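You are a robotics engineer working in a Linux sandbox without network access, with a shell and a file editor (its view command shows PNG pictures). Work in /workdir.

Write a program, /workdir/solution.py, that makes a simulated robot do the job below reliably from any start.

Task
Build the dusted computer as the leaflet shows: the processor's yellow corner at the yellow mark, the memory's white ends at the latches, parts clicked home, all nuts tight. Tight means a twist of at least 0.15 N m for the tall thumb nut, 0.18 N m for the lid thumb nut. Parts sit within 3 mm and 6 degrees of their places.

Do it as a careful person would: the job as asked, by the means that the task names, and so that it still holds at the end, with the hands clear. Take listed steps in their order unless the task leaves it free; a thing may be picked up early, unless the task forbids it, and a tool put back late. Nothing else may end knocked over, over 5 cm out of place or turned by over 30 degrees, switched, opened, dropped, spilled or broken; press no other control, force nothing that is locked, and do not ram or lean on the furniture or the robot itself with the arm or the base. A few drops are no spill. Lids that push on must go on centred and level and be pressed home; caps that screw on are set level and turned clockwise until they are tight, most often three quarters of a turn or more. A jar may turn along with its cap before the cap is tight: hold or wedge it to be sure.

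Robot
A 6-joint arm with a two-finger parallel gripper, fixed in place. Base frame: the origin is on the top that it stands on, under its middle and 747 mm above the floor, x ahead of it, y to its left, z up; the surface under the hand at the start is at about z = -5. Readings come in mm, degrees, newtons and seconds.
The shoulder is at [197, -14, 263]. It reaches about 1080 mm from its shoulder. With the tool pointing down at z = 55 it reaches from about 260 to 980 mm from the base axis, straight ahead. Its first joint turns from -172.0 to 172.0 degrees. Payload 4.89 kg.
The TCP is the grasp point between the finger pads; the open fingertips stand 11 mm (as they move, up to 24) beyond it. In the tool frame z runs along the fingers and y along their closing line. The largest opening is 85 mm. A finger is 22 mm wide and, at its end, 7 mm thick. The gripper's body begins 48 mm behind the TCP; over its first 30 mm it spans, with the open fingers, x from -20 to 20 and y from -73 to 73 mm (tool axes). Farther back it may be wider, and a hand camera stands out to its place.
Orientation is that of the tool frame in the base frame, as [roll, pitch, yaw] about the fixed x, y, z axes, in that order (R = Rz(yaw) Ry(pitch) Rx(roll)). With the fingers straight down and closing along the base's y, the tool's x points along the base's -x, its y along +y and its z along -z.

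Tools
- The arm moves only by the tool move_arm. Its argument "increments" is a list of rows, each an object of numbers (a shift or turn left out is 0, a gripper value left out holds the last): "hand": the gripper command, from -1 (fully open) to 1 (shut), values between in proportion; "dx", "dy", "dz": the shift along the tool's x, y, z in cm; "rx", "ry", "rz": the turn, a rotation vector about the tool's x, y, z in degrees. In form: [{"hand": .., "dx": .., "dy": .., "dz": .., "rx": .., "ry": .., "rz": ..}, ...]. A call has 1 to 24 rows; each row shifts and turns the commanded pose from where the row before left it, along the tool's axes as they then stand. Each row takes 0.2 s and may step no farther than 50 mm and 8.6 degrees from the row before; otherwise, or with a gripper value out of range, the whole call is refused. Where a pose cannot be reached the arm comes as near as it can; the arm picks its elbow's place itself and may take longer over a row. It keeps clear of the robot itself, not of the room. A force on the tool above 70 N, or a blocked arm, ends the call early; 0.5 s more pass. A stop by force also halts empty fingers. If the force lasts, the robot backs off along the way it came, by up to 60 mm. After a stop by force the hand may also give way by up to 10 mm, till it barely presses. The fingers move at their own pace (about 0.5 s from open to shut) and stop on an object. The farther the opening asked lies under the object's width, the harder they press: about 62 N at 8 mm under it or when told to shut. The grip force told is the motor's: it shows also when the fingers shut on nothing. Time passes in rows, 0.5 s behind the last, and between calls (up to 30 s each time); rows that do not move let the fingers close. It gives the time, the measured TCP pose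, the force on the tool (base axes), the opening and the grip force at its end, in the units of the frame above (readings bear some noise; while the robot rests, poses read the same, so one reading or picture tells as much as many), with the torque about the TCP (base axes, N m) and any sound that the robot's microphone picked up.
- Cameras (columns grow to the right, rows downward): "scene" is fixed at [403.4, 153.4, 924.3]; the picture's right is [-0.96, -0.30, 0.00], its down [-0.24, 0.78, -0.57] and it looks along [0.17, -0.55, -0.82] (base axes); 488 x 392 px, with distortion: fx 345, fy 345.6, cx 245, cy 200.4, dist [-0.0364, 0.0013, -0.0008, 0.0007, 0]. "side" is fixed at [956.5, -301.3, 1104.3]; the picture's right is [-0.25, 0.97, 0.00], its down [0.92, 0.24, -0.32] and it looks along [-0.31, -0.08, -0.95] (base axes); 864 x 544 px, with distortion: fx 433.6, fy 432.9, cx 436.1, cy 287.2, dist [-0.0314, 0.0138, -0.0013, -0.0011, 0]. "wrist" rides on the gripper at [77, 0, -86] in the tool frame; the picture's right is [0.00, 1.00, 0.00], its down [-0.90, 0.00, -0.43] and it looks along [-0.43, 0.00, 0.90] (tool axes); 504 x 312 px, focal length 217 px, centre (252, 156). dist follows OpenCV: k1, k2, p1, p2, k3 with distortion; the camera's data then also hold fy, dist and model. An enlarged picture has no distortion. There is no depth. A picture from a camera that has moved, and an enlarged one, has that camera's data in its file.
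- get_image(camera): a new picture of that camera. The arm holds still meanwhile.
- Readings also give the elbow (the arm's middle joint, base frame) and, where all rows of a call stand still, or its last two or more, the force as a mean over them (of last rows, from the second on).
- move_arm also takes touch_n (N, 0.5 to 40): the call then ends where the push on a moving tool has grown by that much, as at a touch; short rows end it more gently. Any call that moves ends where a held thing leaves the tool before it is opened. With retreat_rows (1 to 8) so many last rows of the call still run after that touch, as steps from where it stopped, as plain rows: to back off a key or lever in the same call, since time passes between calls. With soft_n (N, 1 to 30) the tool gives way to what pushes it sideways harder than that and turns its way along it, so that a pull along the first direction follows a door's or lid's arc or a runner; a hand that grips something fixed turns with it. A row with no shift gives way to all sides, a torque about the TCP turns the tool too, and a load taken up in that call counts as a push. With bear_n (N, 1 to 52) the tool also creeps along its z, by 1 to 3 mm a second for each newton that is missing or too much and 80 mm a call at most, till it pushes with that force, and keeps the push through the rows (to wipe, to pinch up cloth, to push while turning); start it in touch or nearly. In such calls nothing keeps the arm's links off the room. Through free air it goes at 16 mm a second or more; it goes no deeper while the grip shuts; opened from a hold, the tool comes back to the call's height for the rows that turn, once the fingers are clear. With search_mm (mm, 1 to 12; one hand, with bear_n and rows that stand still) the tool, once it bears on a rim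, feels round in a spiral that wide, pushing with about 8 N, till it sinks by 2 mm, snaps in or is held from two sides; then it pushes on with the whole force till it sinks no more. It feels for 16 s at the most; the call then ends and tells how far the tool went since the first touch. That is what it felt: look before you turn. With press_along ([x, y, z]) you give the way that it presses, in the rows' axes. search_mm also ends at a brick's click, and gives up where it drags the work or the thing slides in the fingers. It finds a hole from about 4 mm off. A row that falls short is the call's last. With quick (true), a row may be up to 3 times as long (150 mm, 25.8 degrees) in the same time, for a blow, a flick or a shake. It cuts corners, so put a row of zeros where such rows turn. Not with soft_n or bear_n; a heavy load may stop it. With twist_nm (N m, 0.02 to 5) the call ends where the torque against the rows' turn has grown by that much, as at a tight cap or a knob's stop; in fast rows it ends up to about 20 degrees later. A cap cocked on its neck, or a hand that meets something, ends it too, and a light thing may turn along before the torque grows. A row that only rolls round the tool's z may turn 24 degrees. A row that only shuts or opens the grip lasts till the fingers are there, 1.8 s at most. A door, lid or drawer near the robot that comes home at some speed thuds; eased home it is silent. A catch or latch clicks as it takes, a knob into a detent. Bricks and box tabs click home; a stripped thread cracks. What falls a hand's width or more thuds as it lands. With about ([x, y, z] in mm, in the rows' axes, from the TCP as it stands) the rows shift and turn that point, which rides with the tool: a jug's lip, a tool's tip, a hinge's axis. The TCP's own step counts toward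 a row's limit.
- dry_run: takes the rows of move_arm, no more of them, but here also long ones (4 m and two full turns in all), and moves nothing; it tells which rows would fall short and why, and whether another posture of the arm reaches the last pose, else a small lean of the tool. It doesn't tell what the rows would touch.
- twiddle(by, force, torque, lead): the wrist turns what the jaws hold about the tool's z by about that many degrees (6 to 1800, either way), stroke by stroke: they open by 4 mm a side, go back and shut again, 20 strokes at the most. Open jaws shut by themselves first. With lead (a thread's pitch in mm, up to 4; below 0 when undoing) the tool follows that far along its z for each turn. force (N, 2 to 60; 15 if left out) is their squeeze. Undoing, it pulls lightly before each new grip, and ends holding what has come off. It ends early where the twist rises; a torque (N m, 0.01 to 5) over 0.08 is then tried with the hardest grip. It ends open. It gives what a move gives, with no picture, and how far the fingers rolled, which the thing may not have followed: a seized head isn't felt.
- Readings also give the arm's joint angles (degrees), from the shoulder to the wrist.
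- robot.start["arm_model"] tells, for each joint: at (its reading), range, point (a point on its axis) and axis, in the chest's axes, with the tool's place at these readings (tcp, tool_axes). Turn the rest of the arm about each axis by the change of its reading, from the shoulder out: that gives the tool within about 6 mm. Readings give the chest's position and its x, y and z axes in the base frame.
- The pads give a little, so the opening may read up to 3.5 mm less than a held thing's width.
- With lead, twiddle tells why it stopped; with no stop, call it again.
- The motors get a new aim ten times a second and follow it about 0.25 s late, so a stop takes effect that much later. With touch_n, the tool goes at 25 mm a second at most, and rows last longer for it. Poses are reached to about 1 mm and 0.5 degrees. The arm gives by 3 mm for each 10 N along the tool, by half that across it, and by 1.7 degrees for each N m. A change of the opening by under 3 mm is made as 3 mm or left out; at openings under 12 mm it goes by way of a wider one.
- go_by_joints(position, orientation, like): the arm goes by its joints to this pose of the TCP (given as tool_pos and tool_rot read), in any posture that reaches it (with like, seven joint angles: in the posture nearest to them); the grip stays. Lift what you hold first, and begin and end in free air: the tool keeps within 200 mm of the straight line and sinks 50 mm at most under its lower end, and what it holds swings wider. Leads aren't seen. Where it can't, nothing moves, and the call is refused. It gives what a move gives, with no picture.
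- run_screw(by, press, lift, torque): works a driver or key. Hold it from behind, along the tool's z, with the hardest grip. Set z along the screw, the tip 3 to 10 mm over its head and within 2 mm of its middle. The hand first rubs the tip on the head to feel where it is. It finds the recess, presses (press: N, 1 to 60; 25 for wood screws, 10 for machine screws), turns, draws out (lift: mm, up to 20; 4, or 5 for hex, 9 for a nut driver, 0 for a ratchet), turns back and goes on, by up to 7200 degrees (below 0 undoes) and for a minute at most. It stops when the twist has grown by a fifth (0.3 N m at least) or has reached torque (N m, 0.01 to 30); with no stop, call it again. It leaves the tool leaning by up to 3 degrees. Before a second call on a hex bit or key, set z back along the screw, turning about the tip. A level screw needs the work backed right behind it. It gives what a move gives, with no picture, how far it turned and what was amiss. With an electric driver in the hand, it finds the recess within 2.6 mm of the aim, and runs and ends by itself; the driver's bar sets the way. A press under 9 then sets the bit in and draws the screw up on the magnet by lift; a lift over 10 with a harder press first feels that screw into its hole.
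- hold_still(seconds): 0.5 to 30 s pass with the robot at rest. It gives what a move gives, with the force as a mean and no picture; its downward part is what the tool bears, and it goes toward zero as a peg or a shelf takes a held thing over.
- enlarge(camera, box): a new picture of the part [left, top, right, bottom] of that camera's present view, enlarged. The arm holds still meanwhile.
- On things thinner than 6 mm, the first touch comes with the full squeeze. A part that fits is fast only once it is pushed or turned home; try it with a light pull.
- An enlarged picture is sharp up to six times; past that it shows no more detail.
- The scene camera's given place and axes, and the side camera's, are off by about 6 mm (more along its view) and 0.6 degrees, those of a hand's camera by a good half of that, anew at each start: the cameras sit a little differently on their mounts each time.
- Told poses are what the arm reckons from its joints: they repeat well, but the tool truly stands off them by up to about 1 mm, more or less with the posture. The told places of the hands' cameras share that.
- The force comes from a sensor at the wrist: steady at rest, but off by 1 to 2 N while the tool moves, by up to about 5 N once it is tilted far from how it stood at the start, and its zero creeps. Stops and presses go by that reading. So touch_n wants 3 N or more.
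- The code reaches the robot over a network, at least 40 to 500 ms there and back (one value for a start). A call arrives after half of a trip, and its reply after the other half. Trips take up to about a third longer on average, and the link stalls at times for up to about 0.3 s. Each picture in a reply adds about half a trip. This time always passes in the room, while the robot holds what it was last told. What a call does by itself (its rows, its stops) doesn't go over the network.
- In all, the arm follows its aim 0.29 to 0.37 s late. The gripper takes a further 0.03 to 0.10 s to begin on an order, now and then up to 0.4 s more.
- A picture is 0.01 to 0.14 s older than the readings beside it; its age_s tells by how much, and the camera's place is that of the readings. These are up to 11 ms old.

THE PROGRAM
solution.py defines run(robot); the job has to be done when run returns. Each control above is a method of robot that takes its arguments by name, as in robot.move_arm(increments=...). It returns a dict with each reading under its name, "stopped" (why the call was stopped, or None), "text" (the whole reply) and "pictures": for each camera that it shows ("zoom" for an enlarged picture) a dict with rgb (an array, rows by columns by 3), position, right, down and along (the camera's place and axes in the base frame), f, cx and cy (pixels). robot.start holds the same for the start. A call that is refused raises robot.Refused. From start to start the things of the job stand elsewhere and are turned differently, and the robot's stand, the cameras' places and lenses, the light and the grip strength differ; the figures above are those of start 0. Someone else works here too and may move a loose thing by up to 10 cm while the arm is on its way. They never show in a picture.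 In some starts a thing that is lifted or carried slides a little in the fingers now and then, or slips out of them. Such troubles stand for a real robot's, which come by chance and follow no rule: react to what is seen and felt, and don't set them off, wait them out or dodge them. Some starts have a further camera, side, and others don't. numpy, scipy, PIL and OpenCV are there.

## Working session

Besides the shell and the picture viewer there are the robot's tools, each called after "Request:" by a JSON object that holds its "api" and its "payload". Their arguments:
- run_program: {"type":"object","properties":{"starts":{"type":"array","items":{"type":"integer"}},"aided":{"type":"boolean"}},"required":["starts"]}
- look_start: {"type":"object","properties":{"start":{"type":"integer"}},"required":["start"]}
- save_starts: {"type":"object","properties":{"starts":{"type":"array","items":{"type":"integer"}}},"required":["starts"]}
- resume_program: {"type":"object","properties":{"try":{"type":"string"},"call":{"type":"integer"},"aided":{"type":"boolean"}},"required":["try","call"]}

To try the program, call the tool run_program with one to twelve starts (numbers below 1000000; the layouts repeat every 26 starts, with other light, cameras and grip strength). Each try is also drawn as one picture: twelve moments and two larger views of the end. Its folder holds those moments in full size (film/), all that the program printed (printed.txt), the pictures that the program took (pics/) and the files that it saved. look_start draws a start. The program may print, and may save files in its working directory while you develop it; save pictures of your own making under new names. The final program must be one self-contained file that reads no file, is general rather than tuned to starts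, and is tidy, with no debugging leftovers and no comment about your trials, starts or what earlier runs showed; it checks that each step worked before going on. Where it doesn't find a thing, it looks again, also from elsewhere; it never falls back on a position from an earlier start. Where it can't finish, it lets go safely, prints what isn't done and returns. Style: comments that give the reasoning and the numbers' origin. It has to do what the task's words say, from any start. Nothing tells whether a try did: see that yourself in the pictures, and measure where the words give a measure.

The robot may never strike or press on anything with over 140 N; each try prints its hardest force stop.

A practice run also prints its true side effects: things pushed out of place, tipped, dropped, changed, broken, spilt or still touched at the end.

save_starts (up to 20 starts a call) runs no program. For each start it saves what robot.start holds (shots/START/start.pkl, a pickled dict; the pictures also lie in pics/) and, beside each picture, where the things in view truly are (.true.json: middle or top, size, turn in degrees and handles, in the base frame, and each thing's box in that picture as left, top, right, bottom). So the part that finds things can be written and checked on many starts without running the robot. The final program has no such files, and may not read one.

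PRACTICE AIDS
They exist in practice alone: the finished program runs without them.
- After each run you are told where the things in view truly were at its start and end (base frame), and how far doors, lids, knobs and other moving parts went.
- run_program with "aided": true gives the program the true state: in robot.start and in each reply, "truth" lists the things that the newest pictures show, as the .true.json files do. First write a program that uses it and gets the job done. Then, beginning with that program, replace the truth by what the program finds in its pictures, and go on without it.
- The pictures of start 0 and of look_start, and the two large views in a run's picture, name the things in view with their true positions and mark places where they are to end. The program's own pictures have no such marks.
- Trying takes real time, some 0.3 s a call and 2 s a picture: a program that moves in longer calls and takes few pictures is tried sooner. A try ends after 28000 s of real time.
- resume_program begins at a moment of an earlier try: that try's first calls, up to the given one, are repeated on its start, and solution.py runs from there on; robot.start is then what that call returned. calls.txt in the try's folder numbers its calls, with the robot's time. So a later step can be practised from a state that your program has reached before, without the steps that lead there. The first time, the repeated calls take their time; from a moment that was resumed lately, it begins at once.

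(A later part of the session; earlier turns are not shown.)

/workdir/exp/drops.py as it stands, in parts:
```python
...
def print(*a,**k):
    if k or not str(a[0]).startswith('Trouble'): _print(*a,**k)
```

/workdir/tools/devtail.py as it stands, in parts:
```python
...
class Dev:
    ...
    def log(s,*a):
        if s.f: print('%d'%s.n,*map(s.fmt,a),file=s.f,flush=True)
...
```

```bash
cd /workdir && cat src/80_builder.py
```

```text
# ----------------------------------------------------------------- builder

MOST_TRIES = 24  # steps with one part, before the job is given up; one that has fallen on its head takes four
MOST_REPEATS = 8  # of the same trouble, with no step done in between
# Two and a half times the twist asked for, since a reading is off by up to 0.15 N m,
# and half of what the fingers can bring to bear.
TIGHT = 0.45
DRAWING_FORCE = 15  # N on a part that is drawn along
STROKE_STEP = 20  # degrees of a row that turns a nut
# Where a part is tried, along and across the pads. The grip fixes it across them, so it is mostly off along them.
ASIDES = np.array([(0, 0), (0, 0), (1, 0), (-1, 0), (0, 0.7), (0, -0.7), (2, 0), (-2, 0), (3, 0), (-3, 0)])


class Builder:
    """The steps of the job."""

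    def __init__(self, robot):
        self.arm = Arm(robot)
        self.bench = Bench(self.arm)
        self.eyes = Eyes(self.bench)
        self.grip, self.seat = None, None  # how the part in work is held, and where it is going
        self.misses = 0  # grips in a row that came to nothing
        self.aim = self.arm.tool  # the tool pose that the step in work is after

    def grasp(self, part, grip):
        arm, bench, views = self.arm, self.bench, []

        def goal(rise):
            return shift(z=rise) @ part.lie @ grip.coming

        self.misses += 1
        self.aim, cost = goal(0), bench.awkwardness(part, goal(0), grip.opening)
        bench.travel(bench.free_above(goal(70)))
        arm.jaws(OPEN)
        self.eyes.look_at(part, views)
        if max(apart(self.aim, goal(0))) > 2 and bench.awkwardness(part, goal(0), grip.opening) > cost + 60:
            raise Trouble("there is less room beside it than there seemed to be")
        sway = abs((apply(part.T, part.corners()) - apply(part.lie, part.corners())) @ goal(0)[:3, 1]).max()
        arm.jaws(grip.opening + 2 * max(sway - 1, 0))  # the jaws set a leaning part straight as they shut
        top, tips = apply(part.T, part.shape.points)[:, 2].max(), apply(goal(0), fingertip(grip.width) * Z)[2]
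        above = max(22, top - tips + 8)
        if not arm.line(goal(above), 10, touch_n=6):
            raise Trouble("the hand met something above it")
        self.eyes.look_at(part, views)
        arm.settle(goal(above), 0.5)
        unladen = arm.force[2]
        if not arm.line(goal(0), 4, touch_n=5) and apart(arm.tool, goal(0))[0] > 2:
            raise Trouble("the fingers met something beside it")
        arm.settle(goal(0), 0.6, 1)
        DEV.keep("before", [self.arm.picture()], [(part, part.T)])
        # A finger may pass over a board's thin contacts; then the jaws hold its body.
        width = arm.grip(grip.width, grip.width - part.contacts * abs(grip.T[2, 1]))
        if not width:
            raise Astray(part)
        # The jaws bring the part to their middle and square to their pads; the rest of their miss stays.
        miss = to_twist(inv(arm.tool) @ (part.T if part.doubt is AS_FOUND else part.lie) @ grip.coming)
        bench.held = part
        bench.in_hand = from_twist(miss * (1, 0, 1, 0, 1, 0)) @ inv(grip.T) @ shift(z=(width - grip.width) / 2)
        part.T = arm.tool @ bench.in_hand
        arm.ease()
        # The lid weighs under 3 N and no other part over 1 N, so with 2 N more something else hangs on it.
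        if not arm.rise(25, 5, touch_n=8) or unladen - arm.force[2] > (5.5 if part is bench.lid else 3.5):
            arm.line(goal(0), 2, touch_n=6)
            self.let_go()
            raise Trouble("it caught on something as it was lifted")
        part.on, self.misses = None, 0

    def draw_out(self, part):
        """Draw a part along under the shut fingertips, as far as it follows easily."""
        arm, bench, self.misses = self.arm, self.bench, 0
        self.aim, pull = bench.way_out(part)
        touch = inv(part.T) @ self.aim
        DEV.log("way out", self.aim, pull)
        bench.travel(bench.free_above(shift(z=70) @ self.aim))
        arm.jaws(OPEN)
        self.eyes.look_at(part, [])
        arm.jaws(0)
        if not arm.line(shift(z=14) @ part.T @ touch, 10, touch_n=6):
            raise Trouble("the hand met something above it")
        if arm.rise(-22, 2, touch_n=4):
            raise Astray(part)
        begin = arm.tool
        for _ in range(round(norm(pull) / 15)):
            arm.wipe(15 * unit(pull), DRAWING_FORCE)
            if arm.stopped or norm(arm.force[:2]) > DRAWING_FORCE or (begin - arm.tool)[2, 3] > 3:
                break  # it is stuck, or has got away from under the fingers
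        part.T, part.on, part.missing = shift(*(arm.tool - begin)[:3, 3]) @ part.T, None, True
        arm.ease()
        self.withdraw()

    def let_go(self):
        arm, bench = self.arm, self.bench
        arm.ease()
        bench.held.T, bench.held = arm.tool @ bench.in_hand, None
        arm.jaws(self.grip.opening)

    def withdraw(self):
        """Rise from a part and open the jaws wide, out of the camera's way."""
        if not self.arm.rise(50, 8, touch_n=5):
            raise Trouble("the fingers caught on something")
        self.arm.jaws(OPEN)

    def height(self, seat):
        """How far the held part is above a seat."""
        return (self.arm.tool @ self.bench.in_hand - seat.pose)[2, 3]

    def lower(self, seat, snaps=False):
        """Bring the held part down into a seat. Where it sticks, lift it, look again and try a little aside."""
        arm, bench = self.arm, self.bench

        def goal(rise, along=0.0, across=0.0):
            tool = seat.pose @ inv(bench.in_hand)
            return shift(*(rise * Z + along * unit(np.cross(tool[:3, 1], Z)) + across * tool[:3, 1])) @ tool

        self.aim = goal(0)
        bench.travel(bench.free_above(goal(seat.depth + 30)))
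        self.eyes.look_at_seat(seat, 90, 2)
        for attempt, aside in enumerate(seat.slack * ASIDES):
            if not arm.line(goal(seat.depth + 5), 5, touch_n=8 if attempt else 4):
                raise Trouble("it met something above its place")
            if seat.base is not None:
                self.eyes.look_at_seat(seat, 45, 0.5)
                arm.settle(goal(seat.depth + 3, *aside), angle=min(0.3, 30 / bench.held.shape.extent))
            arm.line(goal(-4, *aside), 1, touch_n=3.5)
            allowed = 6 if seat.base is None else seat.catch + min(1.8 + 0.3 * attempt, 3)
            DEV.log("height", attempt, self.height(seat))
            if self.height(seat) < allowed and (not snaps or self.press(seat, attempt > 1)):
                return
            arm.ease()
            if seat.base is None:
                break
        raise Trouble("it does not go into its place")

    def press(self, seat, insist):
        """Press the held part, by steps up to the 45 N that a fit may take and a little more, till it snaps home.

        False if it stands on something and does not sink at all.
        """
        start = self.height(seat)
        for force in (15, 25, 35, 45, 52):
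            self.arm.bear(force)
            if self.arm.snapped:
                self.arm.bear(force)
                return True
            if force > 20 and start > 2 and start - self.height(seat) < 0.7 and not insist:
                break
        return start - self.height(seat) > 2.5 or self.height(seat) < 2

    def press_with_fingertips(self, part, seat):
        """Press home a part that slid in the fingers instead."""
        arm, top = self.arm, part.shape.points[:, 2].max()
        tool = shift(*apply(seat.pose, (0, 0, top + fingertip(0)))) @ pose((seat.pose @ part.grips[0].T)[:3, :3])
        tool = min((tool, tool @ turn(Z, 180)), key=self.bench.effort)
        self.bench.travel(shift(z=50) @ tool)
        arm.jaws(0)
        arm.line(shift(z=-2) @ tool, 3, touch_n=4)
        for force in (25, 40, 52):
            if not arm.snapped:
                arm.bear(force)
        arm.ease()
        self.withdraw()

    def stroke(self, nut):
        """The tool pose at a nut from which the hand can turn farthest, and by how many steps."""
        bench, grip, runs = self.bench, nut.grips[0], [[]]
        tools = [nut.seat.pose @ turn(Z, angle) @ grip.T for angle in range(0, 360, STROKE_STEP)]
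        rolls = [(solution[0][6], tool) for tool in tools if (solution := self.arm.kinematics.solve(tool))]
        for roll, tool in sorted(rolls, key=first):
            if abs(roll) < 168 and bench.clearance(tool, grip.opening, bench.obstacles(nut)) > -1:
                runs[-1].append(tool)
            else:
                runs.append([])
        run = max(runs, key=len)
        if len(run) < 5:
            raise Trouble("there is no room to turn it")
        return run[0], len(run) - 1

    def screw(self, nut, turns=None):
        """Turn a nut down stroke by stroke, by so many turns, or else till it is tight."""
        arm, grip = self.arm, nut.grips[0]
        start, steps = self.stroke(nut)
        left = 360 * (nut.seat.catch / nut.pitch + 3 if turns is None else turns)
        arm.jaws(grip.opening)
        if apart(arm.tool, start)[0] > 8:
            self.bench.travel(start)
        while left > STROKE_STEP:
            back = arm.kinematics.solve(start)[0][6] - arm.reply["joint angles"][6]
            if abs(back) > 10:
                count = int(abs(back) / 23) + 1
                arm.roll(back / count, count, twist_nm=0.3)
            arm.line(start)
            arm.settle(start, 0.6, 0.6)
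            zero, begin = arm.twist, arm.reply["joint angles"][6]
            if not arm.grip(grip.width):
                raise Astray(nut)
            end = begin + min(steps * STROKE_STEP, left)
            # Fast while it runs freely, then by small steps with a reading after each.
            arm.roll(STROKE_STEP, int((end - begin) / STROKE_STEP), bear_n=3, twist_nm=0.3)
            DEV.log("twist", arm.twist - zero, arm.reply["joint angles"][6] - begin)
            while arm.twist - zero < TIGHT and arm.reply["joint angles"][6] < end - 10:
                arm.roll(5, 2)
                DEV.log("twist", arm.twist - zero)
            tight, left = arm.twist - zero >= TIGHT, left - (end - begin)
            arm.jaws(grip.opening)
            if tight:
                return
        if turns is None:
            raise Trouble("it does not get tight")

    def fasten(self, part, seat):
        """Turn or press home a part that has reached its seat; False if it does not sit as it should then."""
        mate = next((other for other in self.bench.parts if other.name == part.name and other.built), None)
        if part.pitch:
            # The first nut of a pair is left 0.8 mm short for now, or it would cock what it holds.
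            way = min((part.T - seat.pose)[2, 3], seat.catch) - 0.8
            self.screw(part, None if mate else way / part.pitch)
            self.withdraw()
        if part.snaps and not self.arm.snapped:
            self.press_with_fingertips(part, seat)
        if part.snaps and self.arm.snapped:
            part.T = seat.pose
        elif not self.eyes.is_seated(part, seat, 2 if part.pitch and not mate else 0.2):
            return False
        if part.pitch and mate:
            for nut in (mate, part):
                self.screw(nut)
                self.withdraw()
        part.built, part.on, self.arm.snapped = True, seat.base, False
        return True

    def deliver(self, part):
        """Take the held part to where it is going."""
        seat = self.seat
        for_good = seat.base is part.seat.base
        self.lower(seat, for_good and part.snaps)
        self.let_go()
        if not (for_good and part.pitch):
            self.withdraw()
        if not for_good:
            part.doubt = ON_THE_MAT if seat.base is None else part.play
            part.T, part.on, part.missing = part.lie, seat.base, tips_over(part.rest)
        elif not self.fasten(part, seat):
            raise Astray(part)

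    def put_away(self):
        """Put the held part down in a free place, or else back where it was; failing that, where it first touches."""
        arm, bench, part = self.arm, self.bench, self.bench.held
        ways = bench.ways_down(part, arm.tool @ bench.in_hand, [(0, self.grip)], part.rests[part.rank(self.seat.pose)])
        self.seat = next((seat for _, _, seat in ways), Seat(None, part.T, 0))
        try:
            return self.deliver(part)
        except Trouble as trouble:
            if isinstance(trouble, Slip) or bench.held is None:
                raise
        arm.rise(bench.height - arm.tool[2, 3], 4, touch_n=4)
        self.let_go()
        raise Astray(part)

    def advance(self, part):
        """Build a part in, or else bring it one step nearer to that."""
        bench = self.bench
        if bench.held is None:
            seat = part.seat_reached()
            if seat and self.fasten(part, seat):
                return
            if part.period == ANY_TURN and part.T[2, 2] < -0.9:  # a nut on its head can be tipped any way
                part.T = min((part.lie @ turn(Z, angle) for angle in range(0, 360, 45)),
                             key=lambda T: bench.way_round(part, T, may_shift=False)[0])
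            way = bench.way(part, part.lie)
            _, self.grip, self.seat = bench.way_round(part, part.lie, cramped=True) if way is NO_WAY else way
            if self.grip is None or self.misses > 2 and part.doubt is AS_FOUND:
                return self.draw_out(part)
            DEV.log("way", _, self.grip.T, self.seat.T)
            self.arm.snapped = False
            self.grasp(part, self.grip)
        self.deliver(part)

    def take_note(self, trouble):
        """Note what a trouble tells of where things are."""
        bench = self.bench
        if isinstance(trouble, Slip) and bench.held:
            part, bench.held = bench.held, None
            part.T, part.on, part.missing = self.arm.tool @ bench.in_hand, None, True
        elif isinstance(trouble, Astray):
            trouble.thing.missing = True
        else:
            bench.mishaps.append(self.aim)

    def get_clear(self):
        """Free the fingers of anything but a carried part, and rise into free air."""
        arm, bench = self.arm, self.bench
        arm.ease()
        if bench.held is None and arm.held_width:
            arm.jaws(arm.held_width + 8)
        arm.line(bench.free_above(arm.aim), 8, touch_n=12)
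        if bench.held is None and bench.is_free(arm.aim):
            arm.jaws(OPEN)

    def look_again(self, part, place):
        """After a trouble at a place, find out how things stand."""
        needed = (self.bench.frame, self.bench.holder, part.seat.base, part)
        if place is not None and not any(thing.missing for thing in needed):
            self.eyes.take_stock(place, NEAR, None)
        for thing in needed:
            if thing.missing:
                self.eyes.seek(thing)

    def build(self):
        """Work through the leaflet; after each trouble look how things stand, and go on from there."""
        bench, tries, second_try = self.bench, dict.fromkeys(self.bench.parts, 0), False
        troubles, place = [], None  # since the last step that worked, and where the latest of them was
        DEV.restore(self) or self.eyes.get_bearings()
        while part := bench.held or next((part for part in bench.parts if not part.built), None):
            DEV.mark(part.name, self)
            tries[part] += 1
            if tries[part] > MOST_TRIES:
                raise Hopeless(f"the {part.name} could not be built in")
            try:
                if place is not None:
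                    self.get_clear()
                self.look_again(part, place)
                second_try = bench.held is not None and not second_try
                if bench.held and not (second_try and self.is_due(part)):
                    self.put_away()
                elif self.is_due(part):
                    self.advance(part)
                troubles, place = [], None
            except Hopeless:
                raise
            except Trouble as trouble:
                print(f"Trouble with the {part.name}: {trouble}.")
                DEV.log("TROUBLE", part.name, trouble)
                self.take_note(trouble)
                troubles, place = [*troubles, str(trouble)], self.arm.tool[:3, 3]
                if troubles.count(str(trouble)) == MOST_REPEATS:
                    raise Hopeless(f"the trouble with the {part.name} lasts: {trouble}") from None

    def is_due(self, part):
        return all(earlier.built for earlier in self.bench.parts[:self.bench.parts.index(part)])

    def leave(self):
        """End with empty hands, well above the work."""
        with suppress(Trouble):
            if self.bench.held:
                self.put_away()
        with suppress(Trouble):
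            self.bench.held = None
            self.get_clear()
            self.bench.travel(self.bench.free_above(shift(z=60) @ self.arm.aim))


def run(robot):
    builder = Builder(robot)
    try:
        builder.build()
        print("The computer is built.")
    except Trouble as trouble:
        left = ", ".join(part.name for part in builder.bench.parts if not part.built)
        print(f"Stopped, because {trouble}. Not done: {left}.")
    finally:
        builder.leave()
```

```bash
cd /workdir && python3 tools/build.py && cat src/50_things.py | sed -n 150,279p
```

```text
2572 lines
    return s


def lid_nut_shape():
    s = Shape(1)
    s.rod(0, 0, 14, 4.2, 15)
    s.solid(0, 0, 16, 16, 0, 4.2, True)
    s.ring(0, 0, 8, 0)
    s.ring(0, 0, 3.2, 0)
    s.ring(0, 0, 3.2, 15)
    s.spot("blue", *(apply(turn(Z, angle), (10, 0, 13.5)) for angle in range(0, 360, 45)))
    s.beside("not blue", *lattice((-16, 16), (-16, 16), (6,)), (22, 0, 6), (-22, 0, 6), (0, 22, 6), (0, -22, 6))
    return s


def memory_shape():
    s = Shape(4)
    s.box(0, 0, 7.1, 133, 7.5, 34)
    s.solid(0, 0, 1.6, 133, 0, 7.5)  # contacts
    s.rect(0, 0, 1.6, 133, 0)
    s.loop([(-3.55, -52.3, 11), (-3.55, -52.3, 34), (3.55, -52.3, 34), (3.55, -52.3, 11)])  # rim of the white end
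    s.spot("red", *lattice((0,), (-46, -20, 10, 40, 56, 62), (34,)), *lattice((-3.5, 3.5), (-40, 10, 60), (25,)))
    s.spot("gold", *lattice((-0.8, 0.8), (-40, 0, 40), (4,)))
    s.spot("pale", (0, -57, 34), (0, -62, 34), (3.5, -59, 25), (-3.5, -59, 25))
    return s


def card_shape():
    s = Shape(2.5)
    s.box(0, 0, 69.5, 4.9, 8, 49.7)
    s.box(-26, 0, 17.8, 11.7, 26, 42.2)  # port
    s.box(0, 0, 25, 1.6, 0, 8)
    s.spot("gold", *lattice((-9, 1, 9), (-0.8, 0.8), (4,)))
    s.spot("blue", *lattice((-28, 0, 28), (0,), (49.7,)), *lattice((0, 26), (-2.5, 2.5), (20, 34)))
    s.spot("grey", *lattice((-30, -22), (-5.9, 5.9), (34,)), *lattice((-26,), (-4.3, 4.3), (42.2,)))
    return s


def power_shape():
    s = Shape(1)
    s.box(0, 0, 51.1, 8.4, 0, 12)
    s.box(0, 0, 48, 10, 12, 35.9)
    s.spot("orange", *lattice((-19, 0, 19), (-5, 5), (17, 31)), (-15, 0, 36), (15, 0, 36))
    s.spot("grey", *lattice((-20, 0, 20), (-4.2, 4.2), (6,)))
    s.beside("not orange", (0, 0, 45), (0, 0, -9), (32, 0, 24), (-32, 0, 24))
    return s


def drive_shape():
    s = Shape(3)
    s.box(0, 0, 7, 99.8, 0, 69.9)
    for x in (-3.5, 3.5):
        s.loop([(x, -35, 27.6), (x, 35, 27.6), (x, 35, 63.7), (x, -35, 63.7)])  # label
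    s.spot("grey", *lattice((0,), (-40, 0, 40), (70,)), *lattice((-3.5, 3.5), (-43, 43), (20, 60)))
    s.spot("pale", *lattice((-3.5, 3.5), (-31, 31), (44, 60)))
    return s


def lid_shape():
    s = Shape(2.5)
    for z in (0, 4):
        s.rect(0, 0, 259.5, 199.5, z)
    s.rect(0, 0, 211.8, 156, 4)  # window
    # The handle is a rounded bar. Its ends get many points: a hand that holds it sees no other edges across it.
    s.solid(0, 0, 77, 15, 4.5, 27)
    for i, j in CORNERS:
        s.line((38 * i, 8 * j, 7), (38 * i, 8 * j, 25), 18)
    for k in (-1, 1):
        s.line((39.6 * k, -5.5, 4.9), (39.6 * k, 5.5, 4.9), 30)
        s.line((38.6 * k, -5.5, 27.8), (38.6 * k, 5.5, 27.8), 10)
        for z in (6.5, 25.8):
            s.line((-37, 8 * k, z), (37, 8 * k, z))
        s.solid(117.83 * k, 0, 23.85, 199.5, 0, 4)
        s.solid(0, 88.87 * k, 259.5, 21.75, 0, 4)
        s.ring(120 * k, 90 * k, 3.8, 4)
    s.spot("dark", *lattice((0, -28, 28), (0,), (26.5,)), *lattice((-118, 118), (-60, 0, 60), (4,)),
           *lattice((-100, -50, 0, 50, 100), (-89, 89), (4,)))
    s.beside("not dark", *lattice((-80, 0, 80), (-55, 55), (4,)))
    return s


def lid_bulk():
    s = lid_shape()
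    s.solid(0, 0, 260, 200, -90, 4)  # with the pane, and the room below that a hand from above cannot get into
    return s


def fingertip(opening):
    """How far the fingertips stand beyond the TCP: they swing on links 57 mm long."""
    return np.sqrt(57.15 ** 2 - (opening / 2 - 4.9) ** 2) - 32.4


def finger_links(opening):
    """One finger's links as (from, to) in the tool's y and z, with their half width in x."""
    knuckle = np.array([opening / 2 + 7.5, fingertip(opening) - 43])
    joint = knuckle + (17.5, -7)
    return ((knuckle, np.array([13, -77]), 19.5), (knuckle, joint, 14),
            (joint, np.array([60, -65 - opening / 4]), 13))


def hand_shape(opening):
    """The fingers as the hand's camera sees them, in the tool frame."""
    s = Shape(1)
    tip = fingertip(opening)
    for side in (-1, 1):
        s.solid(0, side * (opening / 2 + 3.6), 22, 7.2, tip - 37.5, tip)
        s.solid(0, side * (opening / 2 + 10.5), 15, 7.5, tip - 40, tip - 5.5)
        for a, b, half_width in finger_links(opening):
            for y, z in np.linspace(a, b, 2 + int(norm(b - a) / 15)):
                s.solid(0, side * y, 2 * half_width, 17, z - 9, z + 9)
    return s


@lru_cache(maxsize=None)
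def hand_balls(opening):
    """The hand as balls (x, y, z, radius) in the tool frame."""
    tip = fingertip(opening)
    finger = [lattice((-11, 11), opening / 2 + np.array([0, 7]), tip - np.array([0, 10, 20]), (0,)),  # its edges
              lattice((-7.5, 0, 7.5), (opening / 2 + 3.5,), tip - np.arange(3.5, 38, 7.5), (3.5,)),
              lattice((-3.5, 3.5), (opening / 2 + 10.5,), tip - np.arange(10, 38, 8), (3.5,))]
    for a, b, half_width in finger_links(opening):
        for y, z in np.linspace(a, b, 2 + int(norm(b - a) / 12)):
            finger.append(lattice((7 - half_width, half_width - 7), (y,), (z,), (7,)))
    finger = np.vstack(finger)
    body = [lattice((0,), (-26, 0, 26), (-80, -95), (17,)), lattice((0,), (-12, 12), (-63,), (16,)),
            lattice((0,), (0,), (-122, -145), (42,)), lattice((-42,), (-9, 9), (-95, -108), (18,)),
            [(81, 0, -97, 22), (55, 0, -112, 10)]]  # palm, motor, its side box, camera on its bracket
    return np.vstack([finger, finger * (1, -1, 1, 1), *body])
```

Request:
{"api": "run_program", "payload": {"starts": [200,201,202], "aided": true}}

```text
start 200: the program ran to its end; ended at 1340 s after 1150 calls; force stops 0; side effects: none; picture: runs/044_start200/film.png
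truly, at the start (base frame, mm): computer frame middle [740.0, -278.0, 45.0], turned 177.0 degrees; processor middle [321.0, -389.0, 20.0], turned -175.0 degrees; heat sink middle [833.0, -94.0, 8.0], turned -80.0 degrees; window lid middle [1038.0, -333.0, 7.0], turned 172.0 degrees; tall thumb nut middle [577.0, -128.0, 3.0], turned 8.0 degrees; tall thumb nut middle [499.0, -170.0, 3.0], turned 26.0 degrees; cooling fan middle [652.0, -103.0, 0.0], turned -26.0 degrees; memory stick middle [510.0, -331.0, 13.0], turned -175.0 degrees; memory stick middle [470.0, -334.0, 13.0], turned -175.0 degrees; network card middle [375.0, -343.0, 21.0], turned 95.0 degrees; power module middle [406.0, -191.0, -2.0], turned 120.0 degrees; solid state drive middle [427.0, -339.0, 31.0], turned -175.0 degrees; lid thumb nut middle [454.0, -102.0, 0.0], turned -115.0 degrees; lid thumb nut middle [292.0, -207.0, 0.0], turned -5.0 degrees
truly, at the end (base frame, mm): computer frame middle [740.0, -278.0, 45.0], turned 178.0 degrees; processor middle [779.0, -298.0, 16.0], turned 178.0 degrees; heat sink middle [779.0, -298.0, 33.0], turned 177.0 degrees; window lid middle [739.0, -278.0, 97.0], turned 177.0 degrees; tall thumb nut middle [777.0, -342.0, 39.0], turned -76.0 degrees; tall thumb nut middle [781.0, -254.0, 40.0], turned -68.0 degrees; cooling fan middle [779.0, -298.0, 49.0], turned -3.0 degrees; memory stick middle [721.0, -290.0, 28.0], turned 178.0 degrees; memory stick middle [695.0, -289.0, 28.0], turned 178.0 degrees; network card middle [803.0, -211.0, 36.0], turned 178.0 degrees; power module middle [721.0, -202.0, 29.0], turned 178.0 degrees; solid state drive middle [646.0, -274.0, 40.0], turned 178.0 degrees; lid thumb nut middle [616.0, -363.0, 94.0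], turned -171.0 degrees; lid thumb nut middle [863.0, -193.0, 94.0], turned -87.0 degrees; leaflet middle [779.0, -579.0, 125.0], turned -175.0 degrees
Trouble with the fan: the fan was not where it should be.
Trouble with the power module: something lies where it was to be put down.
Trouble with the power module: something lies where it was to be put down.
Trouble with the power module: the power module was not where it should be.
The computer is built.

start 201: the program ran to its end; ended at 1381 s after 960 calls; force stops 0; side effects: none; picture: runs/044_start201/film.png
truly, at the start (base frame, mm): computer frame middle [748.0, -277.0, 52.0], turned -89.0 degrees; processor middle [403.0, -355.0, 27.0], turned 179.0 degrees; heat sink middle [818.0, -63.0, 15.0], turned -35.0 degrees; window lid middle [1050.0, -292.0, 14.0], turned -4.0 degrees; tall thumb nut middle [457.0, -169.0, 11.0], turned 81.0 degrees; tall thumb nut middle [529.0, -187.0, 11.0], turned -28.0 degrees; cooling fan middle [970.0, -100.0, 7.0], turned -136.0 degrees; memory stick middle [597.0, -318.0, 20.0], turned 179.0 degrees; memory stick middle [557.0, -317.0, 20.0], turned 179.0 degrees; network card middle [462.0, -316.0, 28.0], turned 89.0 degrees; power module middle [629.0, -82.0, 6.0], turned -120.0 degrees; solid state drive middle [513.0, -317.0, 38.0], turned 179.0 degrees; lid thumb nut middle [400.0, -159.0, 8.0], turned 81.0 degrees; lid thumb nut middle [381.0, -84.0, 8.0], turned -176.0 degrees
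truly, at the end (base frame, mm): computer frame middle [746.0, -276.0, 52.0], turned -88.0 degrees; processor middle [763.0, -236.0, 23.0], turned -88.0 degrees; heat sink middle [764.0, -235.0, 41.0], turned -89.0 degrees; window lid middle [746.0, -276.0, 104.0], turned -88.0 degrees; tall thumb nut middle [807.0, -234.0, 47.0], turned 119.0 degrees; tall thumb nut middle [719.0, -237.0, 48.0], turned -120.0 degrees; cooling fan middle [764.0, -235.0, 57.0], turned -179.0 degrees; memory stick middle [759.0, -294.0, 35.0], turned -88.0 degrees; memory stick middle [760.0, -320.0, 35.0], turned -88.0 degrees; network card middle [674.0, -219.0, 43.0], turned -88.0 degrees; power module middle [672.0, -301.0, 36.0], turned 92.0 degrees; solid state drive middle [749.0, -370.0, 47.0], turned -88.0 degrees; lid thumb nut middle [840.0, -393.0, 101.0], turned -49.0 degrees; lid thumb nut middle [653.0, -159.0, 101.0], turned 126.0 degrees; parts holder middle [491.0, -316.0, 13.0], turned 179.0 degrees
The computer is built.

start 202: the program ran to its end; ended at 1696 s after 1092 calls; force stops 0; side effects: none; picture: runs/044_start202/film.png
truly, at the start (base frame, mm): computer frame middle [722.0, -75.0, 47.0], turned 93.0 degrees; processor middle [317.0, -226.0, 22.0], turned -177.0 degrees; heat sink middle [901.0, 102.0, 10.0], turned 102.0 degrees; window lid middle [1016.0, -86.0, 9.0], turned -17.0 degrees; tall thumb nut middle [565.0, 24.0, 6.0], turned -109.0 degrees; tall thumb nut middle [526.0, -45.0, 6.0], turned 94.0 degrees; cooling fan middle [753.0, 110.0, 2.0], turned 107.0 degrees; memory stick middle [508.0, -175.0, 15.0], turned -177.0 degrees; memory stick middle [468.0, -178.0, 15.0], turned -177.0 degrees; network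 card middle [373.0, -183.0, 23.0], turned 93.0 degrees; power module middle [452.0, -12.0, 1.0], turned -127.0 degrees; solid state drive middle [424.0, -180.0, 33.0], turned -177.0 degrees; lid thumb nut middle [515.0, 119.0, 1.0], turned 157.0 degrees; lid thumb nut middle [512.0, 15.0, 3.0], turned -74.0 degrees; parts holder middle [404.0, -181.0, 8.0], turned -177.0 degrees; leaflet middle [688.0, -394.0, 128.0], turned -169.0 degrees
truly, at the end (base frame, mm): computer frame middle [722.0, -76.0, 47.0], turned 93.0 degrees; processor middle [706.0, -117.0, 18.0], turned 93.0 degrees; heat sink middle [706.0, -117.0, 36.0], turned 93.0 degrees; window lid middle [722.0, -76.0, 99.0], turned -87.0 degrees; tall thumb nut middle [750.0, -114.0, 42.0], turned -177.0 degrees; tall thumb nut middle [662.0, -119.0, 42.0], turned -63.0 degrees; cooling fan middle [706.0, -117.0, 52.0], turned 93.0 degrees; memory stick middle [709.0, -58.0, 30.0], turned 93.0 degrees; memory stick middle [707.0, -32.0, 30.0], turned 93.0 degrees; network card middle [795.0, -132.0, 38.0], turned 93.0 degrees; power module middle [795.0, -50.0, 31.0], turned 93.0 degrees; solid state drive middle [717.0, 18.0, 42.0], turned -87.0 degrees; lid thumb nut middle [818.0, -191.0, 97.0], turned 58.0 degrees; lid thumb nut middle [625.0, 40.0, 97.0], turned -98.0 degrees; leaflet middle [688.0, -394.0, 128.0], turned -169.0 degrees
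Trouble with the power module: the hand met something above it.
Trouble with the power module: it does not go into its place.
Trouble with the power module: it does not go into its place.
The computer is built.
```

```bash
cd /workdir && grep -n "power" runs/044_start202/log.txt | head -3; awk '/MARK power|mark power|power module/{p=1} /drive/{if(p&&c>20)exit} p{c++;print}' runs/044_start202/log.txt | head -0; python3 - <<'E'
L=open('/workdir/runs/044_start202/log.txt').read().split('\n')
I=[i for i,l in enumerate(L) if 'TROUBLE' in l]
for l in L[I[0]-6:I[-1]+30]:
    if ' refit power' in l and 'by' in l: 
        continue
    print(l[:170])
E
```

```text
26:102 find power module <465.9 -23.2 0.1|90.0 -0.0 -126.9> sup 0.81 389 merit 0.81 err [-0.53 -0.40 -0.93]
578:643 ===== power module real 1212
581:646 refit power module <466.8 -23.2 -0.1|90.0 -0.0 -126.9> sup 0.93 306 merit 0.93 err [0.39 -0.38 -1.12] by [-0.56 0.72 -0.19 -0.00 -0.00 0.01]
643 ===== power module real 1212
643 way 110.19 <0.0 20.0 25.8|180.0 -50.0 -90.0> <361.7 -335.7 -4.9|0.0 0.0 90.0>
644   . move_ 22 t1020 <82.8 273.5 96.2|180.0 39.8 50.1> F [1.20 -0.30 1.30] w 85.00 0.10
647   . move_ 1 t1023 <82.7 273.5 95.8|-179.9 39.8 50.2> F [0.60 -0.20 1.60] w 59.30 0.00
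648   . move_ 5 touch_n=6 t1025 <82.3 272.1 61.6|-179.9 39.8 50.2> F [1.30 0.30 1.60] w 59.30 0.00 out of reach, approached as far as the arm can: row 4 (row 4: the arm w
648 TROUBLE power module the hand met something above it
648 ===== power module real 1221
649   . move_ 4 touch_n=12 t1027 <82.5 272.7 91.4|-179.9 39.8 50.2> F [0.40 0.40 0.90] w 59.30 0.10
650   . move_ 1 t1029 <82.7 272.8 91.9|-179.9 39.8 50.2> F [1.20 0.40 1.00] w 85.00 0.00
651   . move_ 23 t1035 <119.7 310.2 185.8|-180.0 -20.0 -134.2> F [0.40 0.40 1.10] w 85.00 0.00
657   . move_ 7 t1040 <58.5 269.5 191.8|179.9 5.1 -174.3> F [0.30 -0.10 1.10] w 85.00 0.00
663   . move_ 13 t1046 <151.1 174.4 147.8|-179.5 -45.0 125.4> F [1.00 1.90 1.50] w 85.00 0.00
669   . move_ 8 t1051 <82.3 280.1 192.8|179.9 0.2 85.8> F [0.70 -0.00 0.70] w 85.00 0.20
675   . move_ 12 t1057 <-24.8 262.2 156.4|-180.0 -40.0 5.6> F [0.10 -1.80 2.60] w 85.00 0.10
679   . move_ 7 t1061 <91.0 271.2 193.6|179.9 -0.4 -14.4> F [0.30 0.70 1.50] w 85.00 0.10
683   . move_ 7 t1065 <80.0 279.3 193.2|-179.9 -4.8 -64.4> F [0.30 0.10 1.30] w 85.00 0.00
688 ===== stock real 1260
688 check frame <721.7 -75.9 -5.3|-0.0 0.0 93.0> sup 0.80 1882 merit 0.00 err [-0.35 -0.85 -0.31]
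688 check holder <402.2 -181.1 -4.9|0.1 -0.1 -177.0> sup 0.89 1931 merit 0.00 err [-0.78 -0.06 -0.39]
688 check power module <465.9 -22.8 -0.1|89.9 -0.3 -126.9> sup 0.84 2563 merit 0.00 err [-0.49 -0.02 -1.08]
688 check drive <422.6 -180.4 -1.9|0.1 0.3 -177.0> sup 0.79 933 merit 0.00 err [-0.59 -0.30 0.09]
688 check lid nut <511.8 14.3 -5.6|0.6 -1.2 -0.1> sup 0.86 1145 merit 0.00 err [-0.37 -0.76 -1.09]
688 check lid nut <515.3 118.2 -7.7|0.2 -0.6 0.0> sup 0.85 1031 merit 0.00 err [0.24 -0.82 -1.19]
688 way 110.25 <0.0 20.4 31.3|180.0 -70.0 -90.0> <361.7 -335.7 -4.9|0.0 0.0 90.0>
689   . move_ 15 t1074 <85.8 276.1 95.6|179.9 20.1 50.1> F [0.60 0.40 0.70] w 85.00 0.10
693   . move_ 1 t1078 <85.8 276.2 95.5|179.9 20.1 50.0> F [0.60 0.70 0.20] w 59.30 0.10
694   . move_ 5 touch_n=6 t1080 <86.1 276.5 47.0|179.9 20.1 50.0> F [1.00 0.80 2.00] w 59.30 0.00
697   . move_ 3 t1084 <86.1 276.5 47.4|179.9 20.1 50.0> F [1.80 1.00 0.80] w 59.30 0.00
698   . move_ 6 touch_n=5 t1087 <86.1 276.7 25.8|179.9 20.1 50.0> F [1.50 1.20 1.30] w 59.30 0.20
700   . move_ 1 t1089 <86.1 276.8 25.9|179.9 20.1 50.0> F [1.90 1.20 1.20] w 48.00 50.80
701   . move_ 5 touch_n=8 t1091 <66.1 252.3 29.6|90.0 0.1 140.1> F [0.80 0.80 1.30] w 48.00 51.00
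702   . move_ 24 t1098 <-184.6 347.8 210.6|3.5 3.1 3.6> F [-0.10 -1.80 2.00] w 48.00 51.10
703   . move_ 7 t1101 <-240.4 373.6 70.1|0.2 -0.1 -3.1> F [-0.10 -2.00 1.30] w 48.00 50.30
710 in hand 0
711   . move_ 13 touch_n=4 t1109 <-239.9 373.4 6.4|0.2 0.0 -2.9> F [-0.30 -1.20 1.60] w 48.00 50.30
712   . move_ 10 touch_n=3.50 t1112 <-239.9 373.5 6.4|0.2 0.0 -2.9> F [-0.30 -1.40 2.10] w 48.00 50.80
712 height 0 6.16
712 TROUBLE power module it does not go into its place
712 ===== power module real 1306
713   . move_ 8 touch_n=12 t1116 <-239.6 374.2 66.1|0.2 0.0 -2.9> F [-0.00 -0.90 1.90] w 48.00 50.90
714   . move_ 24 t1122 <-152.1 355.5 84.8|86.3 8.6 168.8> F [1.50 -0.80 1.30] w 48.00 50.70
715   . move_ 15 t1126 <-164.5 389.5 142.8|44.9 -0.4 -92.9> F [1.50 1.20 0.70] w 48.00 50.90
721   . move_ 7 t1131 <-238.5 392.9 163.4|74.9 -0.0 -132.9> F [0.80 0.40 0.50] w 48.00 51.00
727   . move_ 10 t1137 <-252.1 343.5 153.7|54.9 0.0 166.9> F [1.10 1.50 0.70] w 48.00 50.80
731   . move_ 6 t1140 <-250.6 386.8 162.6|69.9 0.2 127.0> F [0.60 -0.20 1.50] w 48.00 50.50
737   . move_ 12 t1147 <-315.5 467.4 119.0|29.7 -0.1 47.0> F [0.60 -2.20 1.80] w 48.00 50.70
743   . move_ 7 t1152 <-244.0 407.4 162.3|69.7 -0.0 27.0> F [0.60 0.40 0.70] w 48.00 50.90
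749   . move_ 7 t1157 <-227.2 418.5 160.3|65.1 0.0 -22.9> F [-0.10 0.50 1.20] w 48.00 50.50
754 ===== stock real 1369
754 check holder <402.4 -181.6 -5.3|-0.1 -0.0 -176.9> sup 0.90 1652 merit 0.00 err [-0.65 -0.60 -0.85]
754 check drive <422.4 -180.4 -2.0|-0.1 -0.2 -177.0> sup 0.92 706 merit 0.00 err [-0.53 -0.46 -0.01]
755   . move_ 12 t1163 <-240.9 373.8 70.2|-0.1 0.2 -3.2> F [1.00 -2.00 2.80] w 48.00 50.60
762 in hand 0
763   . move_ 13 touch_n=4 t1172 <-240.4 373.4 6.2|-0.1 0.1 -3.2> F [-0.70 -2.00 2.00] w 48.00 51.30
764   . move_ 10 touch_n=3.50 t1175 <-240.6 373.4 6.3|-0.1 0.1 -3.2> F [-0.90 -1.80 2.00] w 48.00 50.80
764 height 0 6.06
764 TROUBLE power module it does not go into its place
764 ===== power module real 1389
765   . move_ 8 touch_n=12 t1178 <-240.5 373.8 65.4|0.0 0.1 -2.7> F [-0.80 -1.80 1.90] w 48.00 50.40
766   . move_ 24 t1184 <-152.5 356.0 84.3|85.8 8.7 169.0> F [0.40 -0.10 1.10] w 48.00 50.50
767   . move_ 15 t1188 <-164.5 389.2 142.8|45.0 0.3 -93.1> F [1.50 1.20 0.50] w 48.00 50.90
773   . move_ 7 t1194 <-238.1 392.5 162.9|75.0 0.1 -132.6> F [1.10 0.10 0.80] w 48.00 50.70
779   . move_ 10 t1199 <-252.5 343.8 153.6|55.0 -0.1 167.2> F [1.20 0.30 1.40] w 48.00 50.60
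783   . move_ 6 t1203 <-251.4 386.1 162.2|69.9 0.1 127.1> F [0.90 -0.70 0.70] w 48.00 50.80
789   . move_ 12 t1209 <-315.8 467.4 118.4|29.8 0.0 46.8> F [0.40 -2.50 1.40] w 48.00 50.60
795   . move_ 7 t1214 <-245.2 407.3 162.8|70.0 0.2 27.0> F [1.20 0.40 0.40] w 48.00 50.70
801   . move_ 7 t1219 <-227.3 419.1 160.7|65.1 0.1 -23.0> F [1.10 0.00 0.70] w 48.00 50.70
806 ===== stock real 1449
806 check holder <402.4 -181.5 -5.2|-0.0 -0.0 -177.0> sup 0.89 1644 merit 0.00 err [-0.60 -0.55 -0.75]
806 check drive <422.2 -180.6 -1.9|0.0 -0.2 -177.0> sup 0.92 705 merit 0.00 err [-0.64 -0.58 0.12]
807   . move_ 12 t1226 <-301.5 356.2 71.0|-0.3 0.0 -2.9> F [-0.40 -1.30 1.70] w 48.00 50.40
814 in hand 0
815   . move_ 14 touch_n=4 t1235 <-301.2 355.8 5.2|-0.2 -0.2 -2.9> F [0.70 -1.80 1.40] w 48.00 50.80
816   . move_ 9 touch_n=3.50 t1237 <-301.1 355.9 -0.1|-0.2 -0.1 -3.0> F [0.10 -0.80 3.30] w 48.00 50.70 stopped in row 8: the force on the tool changed by as much as was 
816 height 0 -0.36
817   . move_ 1 t1239 <-300.1 376.7 31.8|179.3 -69.8 -92.4> F [-0.00 -0.60 3.40] w 59.70 0.10
818   . move_ 7 touch_n=5 t1242 <-300.0 376.4 81.4|179.5 -69.8 -92.5> F [0.60 -2.10 2.50] w 59.70 0.00
819   . move_ 1 t1243 <-300.1 376.4 81.4|179.4 -69.8 -92.4> F [0.20 -1.90 2.60] w 85.00 0.00
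819 ===== power module real 1473
819 way 9.43 <-0.0 0.0 42.5|180.0 0.0 90.0> <22.0 -75.0 18.0|0.0 0.0 0.0>
820   . move_ 24 t1249 <-281.1 361.5 148.4|175.2 3.7 72.8> F [1.30 -0.20 0.70] w 85.00 0.00
821   . move_ 4 t1251 <-300.9 355.4 112.3|-179.8 -0.3 87.0> F [1.00 0.00 1.80] w 85.00 0.00
```

```bash
cd /workdir && ls runs/044_start202 | grep -v "^v0\|^v1\|^state" ; grep -E "^ *(648|711|712|763|764|815|816)\b" runs/044_start202/calls.txt | cut -c1-400; grep -E "^648 " runs/044_start202/log.txt | head -1; cat src/60_arm.py src/40_kinematics.py
```

```text
calls.txt
film
film.png
log.txt
pics
printed.txt
solution.py
648 1025.6 s move_arm
711 1109.7 s move_arm
712 1112.8 s move_arm
763 1172.3 s move_arm
764 1175.4 s move_arm
815 1235.3 s move_arm
816 1237.8 s move_arm
648   . move_ 5 touch_n=6 t1025 <82.3 272.1 61.6|-179.9 39.8 50.2> F [1.30 0.30 1.60] w 59.30 0.00 out of reach, approached as far as the arm can: row 4 (row 4: the arm would meet the robot's body; short by 5.0 mm and 0.0 degrees)
# --------------------------------------------------------------------- arm

class Trouble(Exception):
    """A step did not work."""


class Slip(Trouble):
    """The held thing has left the jaws."""


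class Blocked(Trouble):
    """The arm did not get to where it was going."""


class Hopeless(Trouble):
    """Trying again would not help."""


MOST_ROWS, ROW_MM, ROW_DEGREES = 24, 45, 8  # within move_arm's limits
GIVE = np.array([0.15, 0.15, 0.28])  # mm by which the arm yields to each newton, sideways and upward


def straight(start, goal, pace):
    """Poses along a straight line, pace mm apart."""
    distance, angle = apart(start, goal)
    count = int(np.ceil(max(distance / pace, angle / min(ROW_DEGREES, pace / 2)) - 1e-6))
    return [blend(start, goal, (k + 1) / count) for k in range(count)]


class Arm:
    """The robot's controls in terms of poses, and its latest readings."""

    def __init__(self, robot):
        self.robot = robot
        self.kinematics = Kinematics(robot.start)
        self.held_width = 0.0
        self.snapped = False  # stays set from the sound of a part going home till it is cleared
        self.rest()
        self.aim = self.tool  # where the arm is told to be, as far as that is known
        picture = robot.get_image(camera="wrist")["pictures"]["wrist"]
        self.size, self.focal = np.array(picture["rgb"].shape[1::-1]), picture["f"]
        self.told_lens = inv(self.tool) @ camera_pose(picture)
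        self.mount = Mount()

    def _note(self, reply):
        self.reply = reply
        self.tool = pose(Rotation.from_euler("xyz", reply["tool_rot"], degrees=True).as_matrix(), reply["tool_pos"])
        self.opening, self.force = reply["grip_width"], np.array(reply["ft_force"])
        self.stopped, self.twist = reply["stopped"], reply["ft_torque"][2]
        self.snapped |= any(line.startswith("heard") and ("snap" in line or "click" in line)
                            for line in reply["text"].splitlines())

    def call(self, control, **arguments):
        try:
            self._note(getattr(self.robot, control)(**arguments))
        except self.robot.Refused as refusal:
            raise Trouble(f"a move was refused ({refusal})") from None
        DEV.call(self, control, arguments)
        # The jaws may close a little and still hold: on a nut's flats, or on the processor's cap.
        if self.opening < max(self.held_width - 6, self.held_width / 2) and self.held_width:
            self.held_width, self.aim = 0.0, self.tool
            raise Slip("it slipped out of the fingers")

    def rest(self):
        self.call("hold_still", seconds=0.5)

    @property
    def lens(self):
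        """The hand camera's true pose in the tool frame."""
        return self.told_lens @ self.mount.error

    def follow(self, poses, **options):
        """Run through poses, one row each; False if the move was stopped or fell short."""
        while poses:
            poses = straight(self.aim, poses[0], ROW_MM)[:-1] + poses
            leg, poses = [self.aim, *poses[:MOST_ROWS]], poses[MOST_ROWS:]
            steps = [to_twist(inv(a) @ b) * (0.1, 0.1, 0.1, 1, 1, 1) for a, b in itertools.pairwise(leg)]
            rows = [dict(zip(("dx", "dy", "dz", "rx", "ry", "rz"), step.tolist())) for step in steps]
            self.call("move_arm", increments=rows, **options)
            miss = apart(leg[-1], self.tool)[0]
            if self.stopped or miss > 8:
                self.aim = self.tool
                return False
            # A small miss is mostly chance; making up for all of it would only add to the next one.
            self.aim = blend(leg[-1], self.tool, 0.35 if miss < 1.5 else 1)
        return True

    def line(self, goal, pace=20, **options):
        """Go straight to a pose by pace mm a row."""
        return self.follow(straight(self.aim, goal, pace), **options)

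    def rise(self, height, pace=20, **options):
        return self.line(shift(z=height) @ self.aim, pace, **options)

    def settle(self, goal, distance=0.35, angle=0.3):
        """Come down on a pose afresh till the miss is small: the arm ignores steps under a millimetre."""
        force = self.force
        for _ in range(8):
            miss = goal[:3, 3] - self.tool[:3, 3]
            askew = apart(self.tool, goal)[1] > angle
            if norm(miss * (1, 1, 0.5)) < distance and not askew or norm(self.force - force) > 3:
                return
            self.follow([shift(z=2) @ goal @ turn(Z, 1.2 * askew), goal, goal])

    def bear(self, force):
        """Push straight down with a force for a while, yielding to the side load that the arm's bending makes."""
        step = self.tool[:3, :3].T @ (GIVE * self.force * (0.1, 0.1, 0))
        rows = [dict(zip(("dx", "dy", "dz"), step.tolist()))] + [{"dz": 0.0}] * 4
        self.call("move_arm", increments=rows, bear_n=force, press_along=(-self.tool[2, :3]).tolist())
        self.aim = self.tool

    def wipe(self, way, force):
        """Move by a level shift while pushing straight down with a force."""
        step = self.tool[:3, :3].T @ way / 30
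        self.call("move_arm", increments=[dict(zip(("dx", "dy", "dz"), step.tolist()))] * 3,
                  bear_n=force, press_along=(-self.tool[2, :3]).tolist())
        self.aim = self.tool

    def ease(self):
        """Take the push off, or the bent arm would spring on when the jaws open."""
        for _ in range(4):
            if norm(self.force) > 4.5:
                self.line(shift(*GIVE * self.force) @ self.aim, 3)
                self.aim = self.tool

    def roll(self, step, count, **options):
        """Turn the tool about its own axis, clockwise as seen from above."""
        self.call("move_arm", increments=[{"rz": float(step)}] * count, **options)
        self.aim = self.tool

    def jaws(self, opening):
        self.held_width = 0.0
        if abs(opening - self.opening) > 1:
            self.call("move_arm", increments=[{"hand": float(np.clip(1 - 2 * opening / OPEN, -1, 1))}])

    def grip(self, *widths):
        """Shut the jaws and give which of some widths they have found; if none, open them again."""
        opening = self.opening
        self.jaws(0)
        for width in widths:
            if -3.5 < self.opening - width < 1.5:
                self.held_width = self.opening
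                return width
        return self.jaws(opening)

    def picture(self, zoom=1, corner=(0, 0), tiles=(1, 1)):
        """A view from the hand's camera, put together from enlarged tiles that begin at a corner."""
        whole = picture = self.robot.get_image(camera="wrist")["pictures"]["wrist"]
        if zoom > 1:
            width, height = self.size
            rgb = np.zeros((tiles[1] * height, tiles[0] * width, 3), np.uint8)
            for i, j in np.ndindex(*tiles):
                box = np.r_[corner, corner] + np.array([i, j, i + 1, j + 1]) * np.r_[self.size, self.size] // zoom
                tile = self.robot.enlarge(camera="wrist", box=box.tolist())["pictures"]["zoom"]
                # Each tile has its own exposure; the whole picture tells how to even that out.
                gain = whole["rgb"][box[1]:box[3], box[0]:box[2]].mean() / max(tile["rgb"].mean(), 1)
                rgb[j * height:, i * width:][:height, :width] = np.clip(gain * tile["rgb"] + 0.5, 0, 255)
                if i == j == 0:
                    picture = dict(tile, rgb=rgb)
        # The arm still creeps when a move reports, so the picture tells its pose better.
        self.tool = camera_pose(picture) @ inv(self.told_lens)
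        return View(picture, self.mount, [(hand_shape(self.opening), self.tool)])

    def close_up(self, points, most_tiles=4):
        """The most enlarged view that shows the points in so many tiles."""
        local = apply(inv(self.tool @ self.lens), points)
        pixels = np.clip(self.size / 2 + self.focal * local[:, :2] / np.maximum(local[:, 2:], 1), 0, self.size)
        for zoom in (6, 4, 3, 2, 1):
            tile = self.size // zoom
            tiles = np.clip(np.ceil(np.ptp(pixels, axis=0) / tile), 1, zoom).astype(int)
            if tiles.prod() <= most_tiles:
                corner = np.clip((pixels.min(0) + pixels.max(0) - tiles * tile) / 2, 0, self.size - tiles * tile)
                return self.picture(zoom, corner.astype(int), tiles)

# -------------------------------------------------------------- kinematics

class Kinematics:
    """Closed-form joint angles for the posture that the arm starts in (elbow up, wrist outward)."""

    def __init__(self, start):
        model = start["arm_model"]
        points = np.array(model["point"]) + start["chest position"]
        across = np.array(model["axis"][1])
        in_plane = points - np.outer(points @ across, across)
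        self.root = points[0]
        self.upper_arm, self.forearm = norm(in_plane[3] - in_plane[1]), norm(in_plane[4] - in_plane[3])
        tcp = np.add(model["tcp"], start["chest position"])
        self.sideways = (tcp - self.root) @ across
        self.wrist = abs((tcp - points[4]) @ model["axis"][5])
        self.hand = abs((tcp - points[5]) @ model["axis"][6])
        self.low, self.high = np.array(model["range"]).T

    def solve(self, T):
        """Joint angles, the reach left over and the links from the elbow on as (from, to, radius), or None."""
        tool_x, _, tool_z, tcp = T[:3].T
        wrist = tcp - self.hand * tool_z - self.root
        if norm(wrist[:2]) < self.sideways + 40:
            return None
        swing = np.arctan2(wrist[1], wrist[0]) - np.arcsin(self.sideways / norm(wrist[:2]))
        out, across = np.array([np.cos(swing), np.sin(swing), 0]), np.array([-np.sin(swing), np.cos(swing), 0])
        pitch = np.arctan2(-tool_z @ out, -tool_z[2])
        link = np.cos(pitch) * out - np.sin(pitch) * Z
        end = wrist - self.wrist * link - self.sideways * across
        bend = (end @ end - self.upper_arm ** 2 - self.forearm ** 2) / (2 * self.upper_arm * self.forearm)
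        if abs(bend) >= 1:
            return None
        elbow = np.arccos(bend)
        shoulder = np.arctan2(end @ out, end[2]) - np.arctan2(self.forearm * np.sin(elbow),
                                                              self.upper_arm + self.forearm * bend)
        roll = np.arctan2(-tool_x @ np.cross(tool_z, link), -tool_x @ link)
        joints = np.degrees([swing, shoulder, 0, elbow, shoulder + elbow - pitch, np.arccos(tool_z @ across), roll])
        if (joints < self.low).any() or (joints > self.high).any():
            return None
        knee = self.upper_arm * (np.sin(shoulder) * out + np.cos(shoulder) * Z)
        side = self.sideways * across
        links = [(knee + side, knee + side, 75), (knee, end, 45), (end - 15 * across, end + side, 42),
                 (end + side - 15 * link, wrist, 42), (wrist - 15 * tool_z, wrist + 90 * tool_z, 42)]
        links = [(self.root + a, self.root + b, radius) for a, b, radius in links]
        return joints, self.upper_arm + self.forearm - norm(end), links

    def tool_at(self, joints):
        swing, shoulder, _, elbow, wrist, splay, roll = np.radians(joints)
        out, across = np.array([np.cos(swing), np.sin(swing), 0]), np.array([-np.sin(swing), np.cos(swing), 0])

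        def ray(angle):
            return np.sin(angle) * out + np.cos(angle) * Z

        pitch = shoulder + elbow - wrist
        link = ray(pitch + np.pi / 2)
        tool_z = np.cos(splay) * across - np.sin(splay) * ray(pitch)
        tool_x = -np.cos(roll) * link - np.sin(roll) * np.cross(tool_z, link)
        tcp = (self.root + self.upper_arm * ray(shoulder) + self.forearm * ray(shoulder + elbow)
               + self.sideways * across + self.wrist * link + self.hand * tool_z)
        return pose(np.array([tool_x, np.cross(tool_z, tool_x), tool_z]).T, tcp)
```

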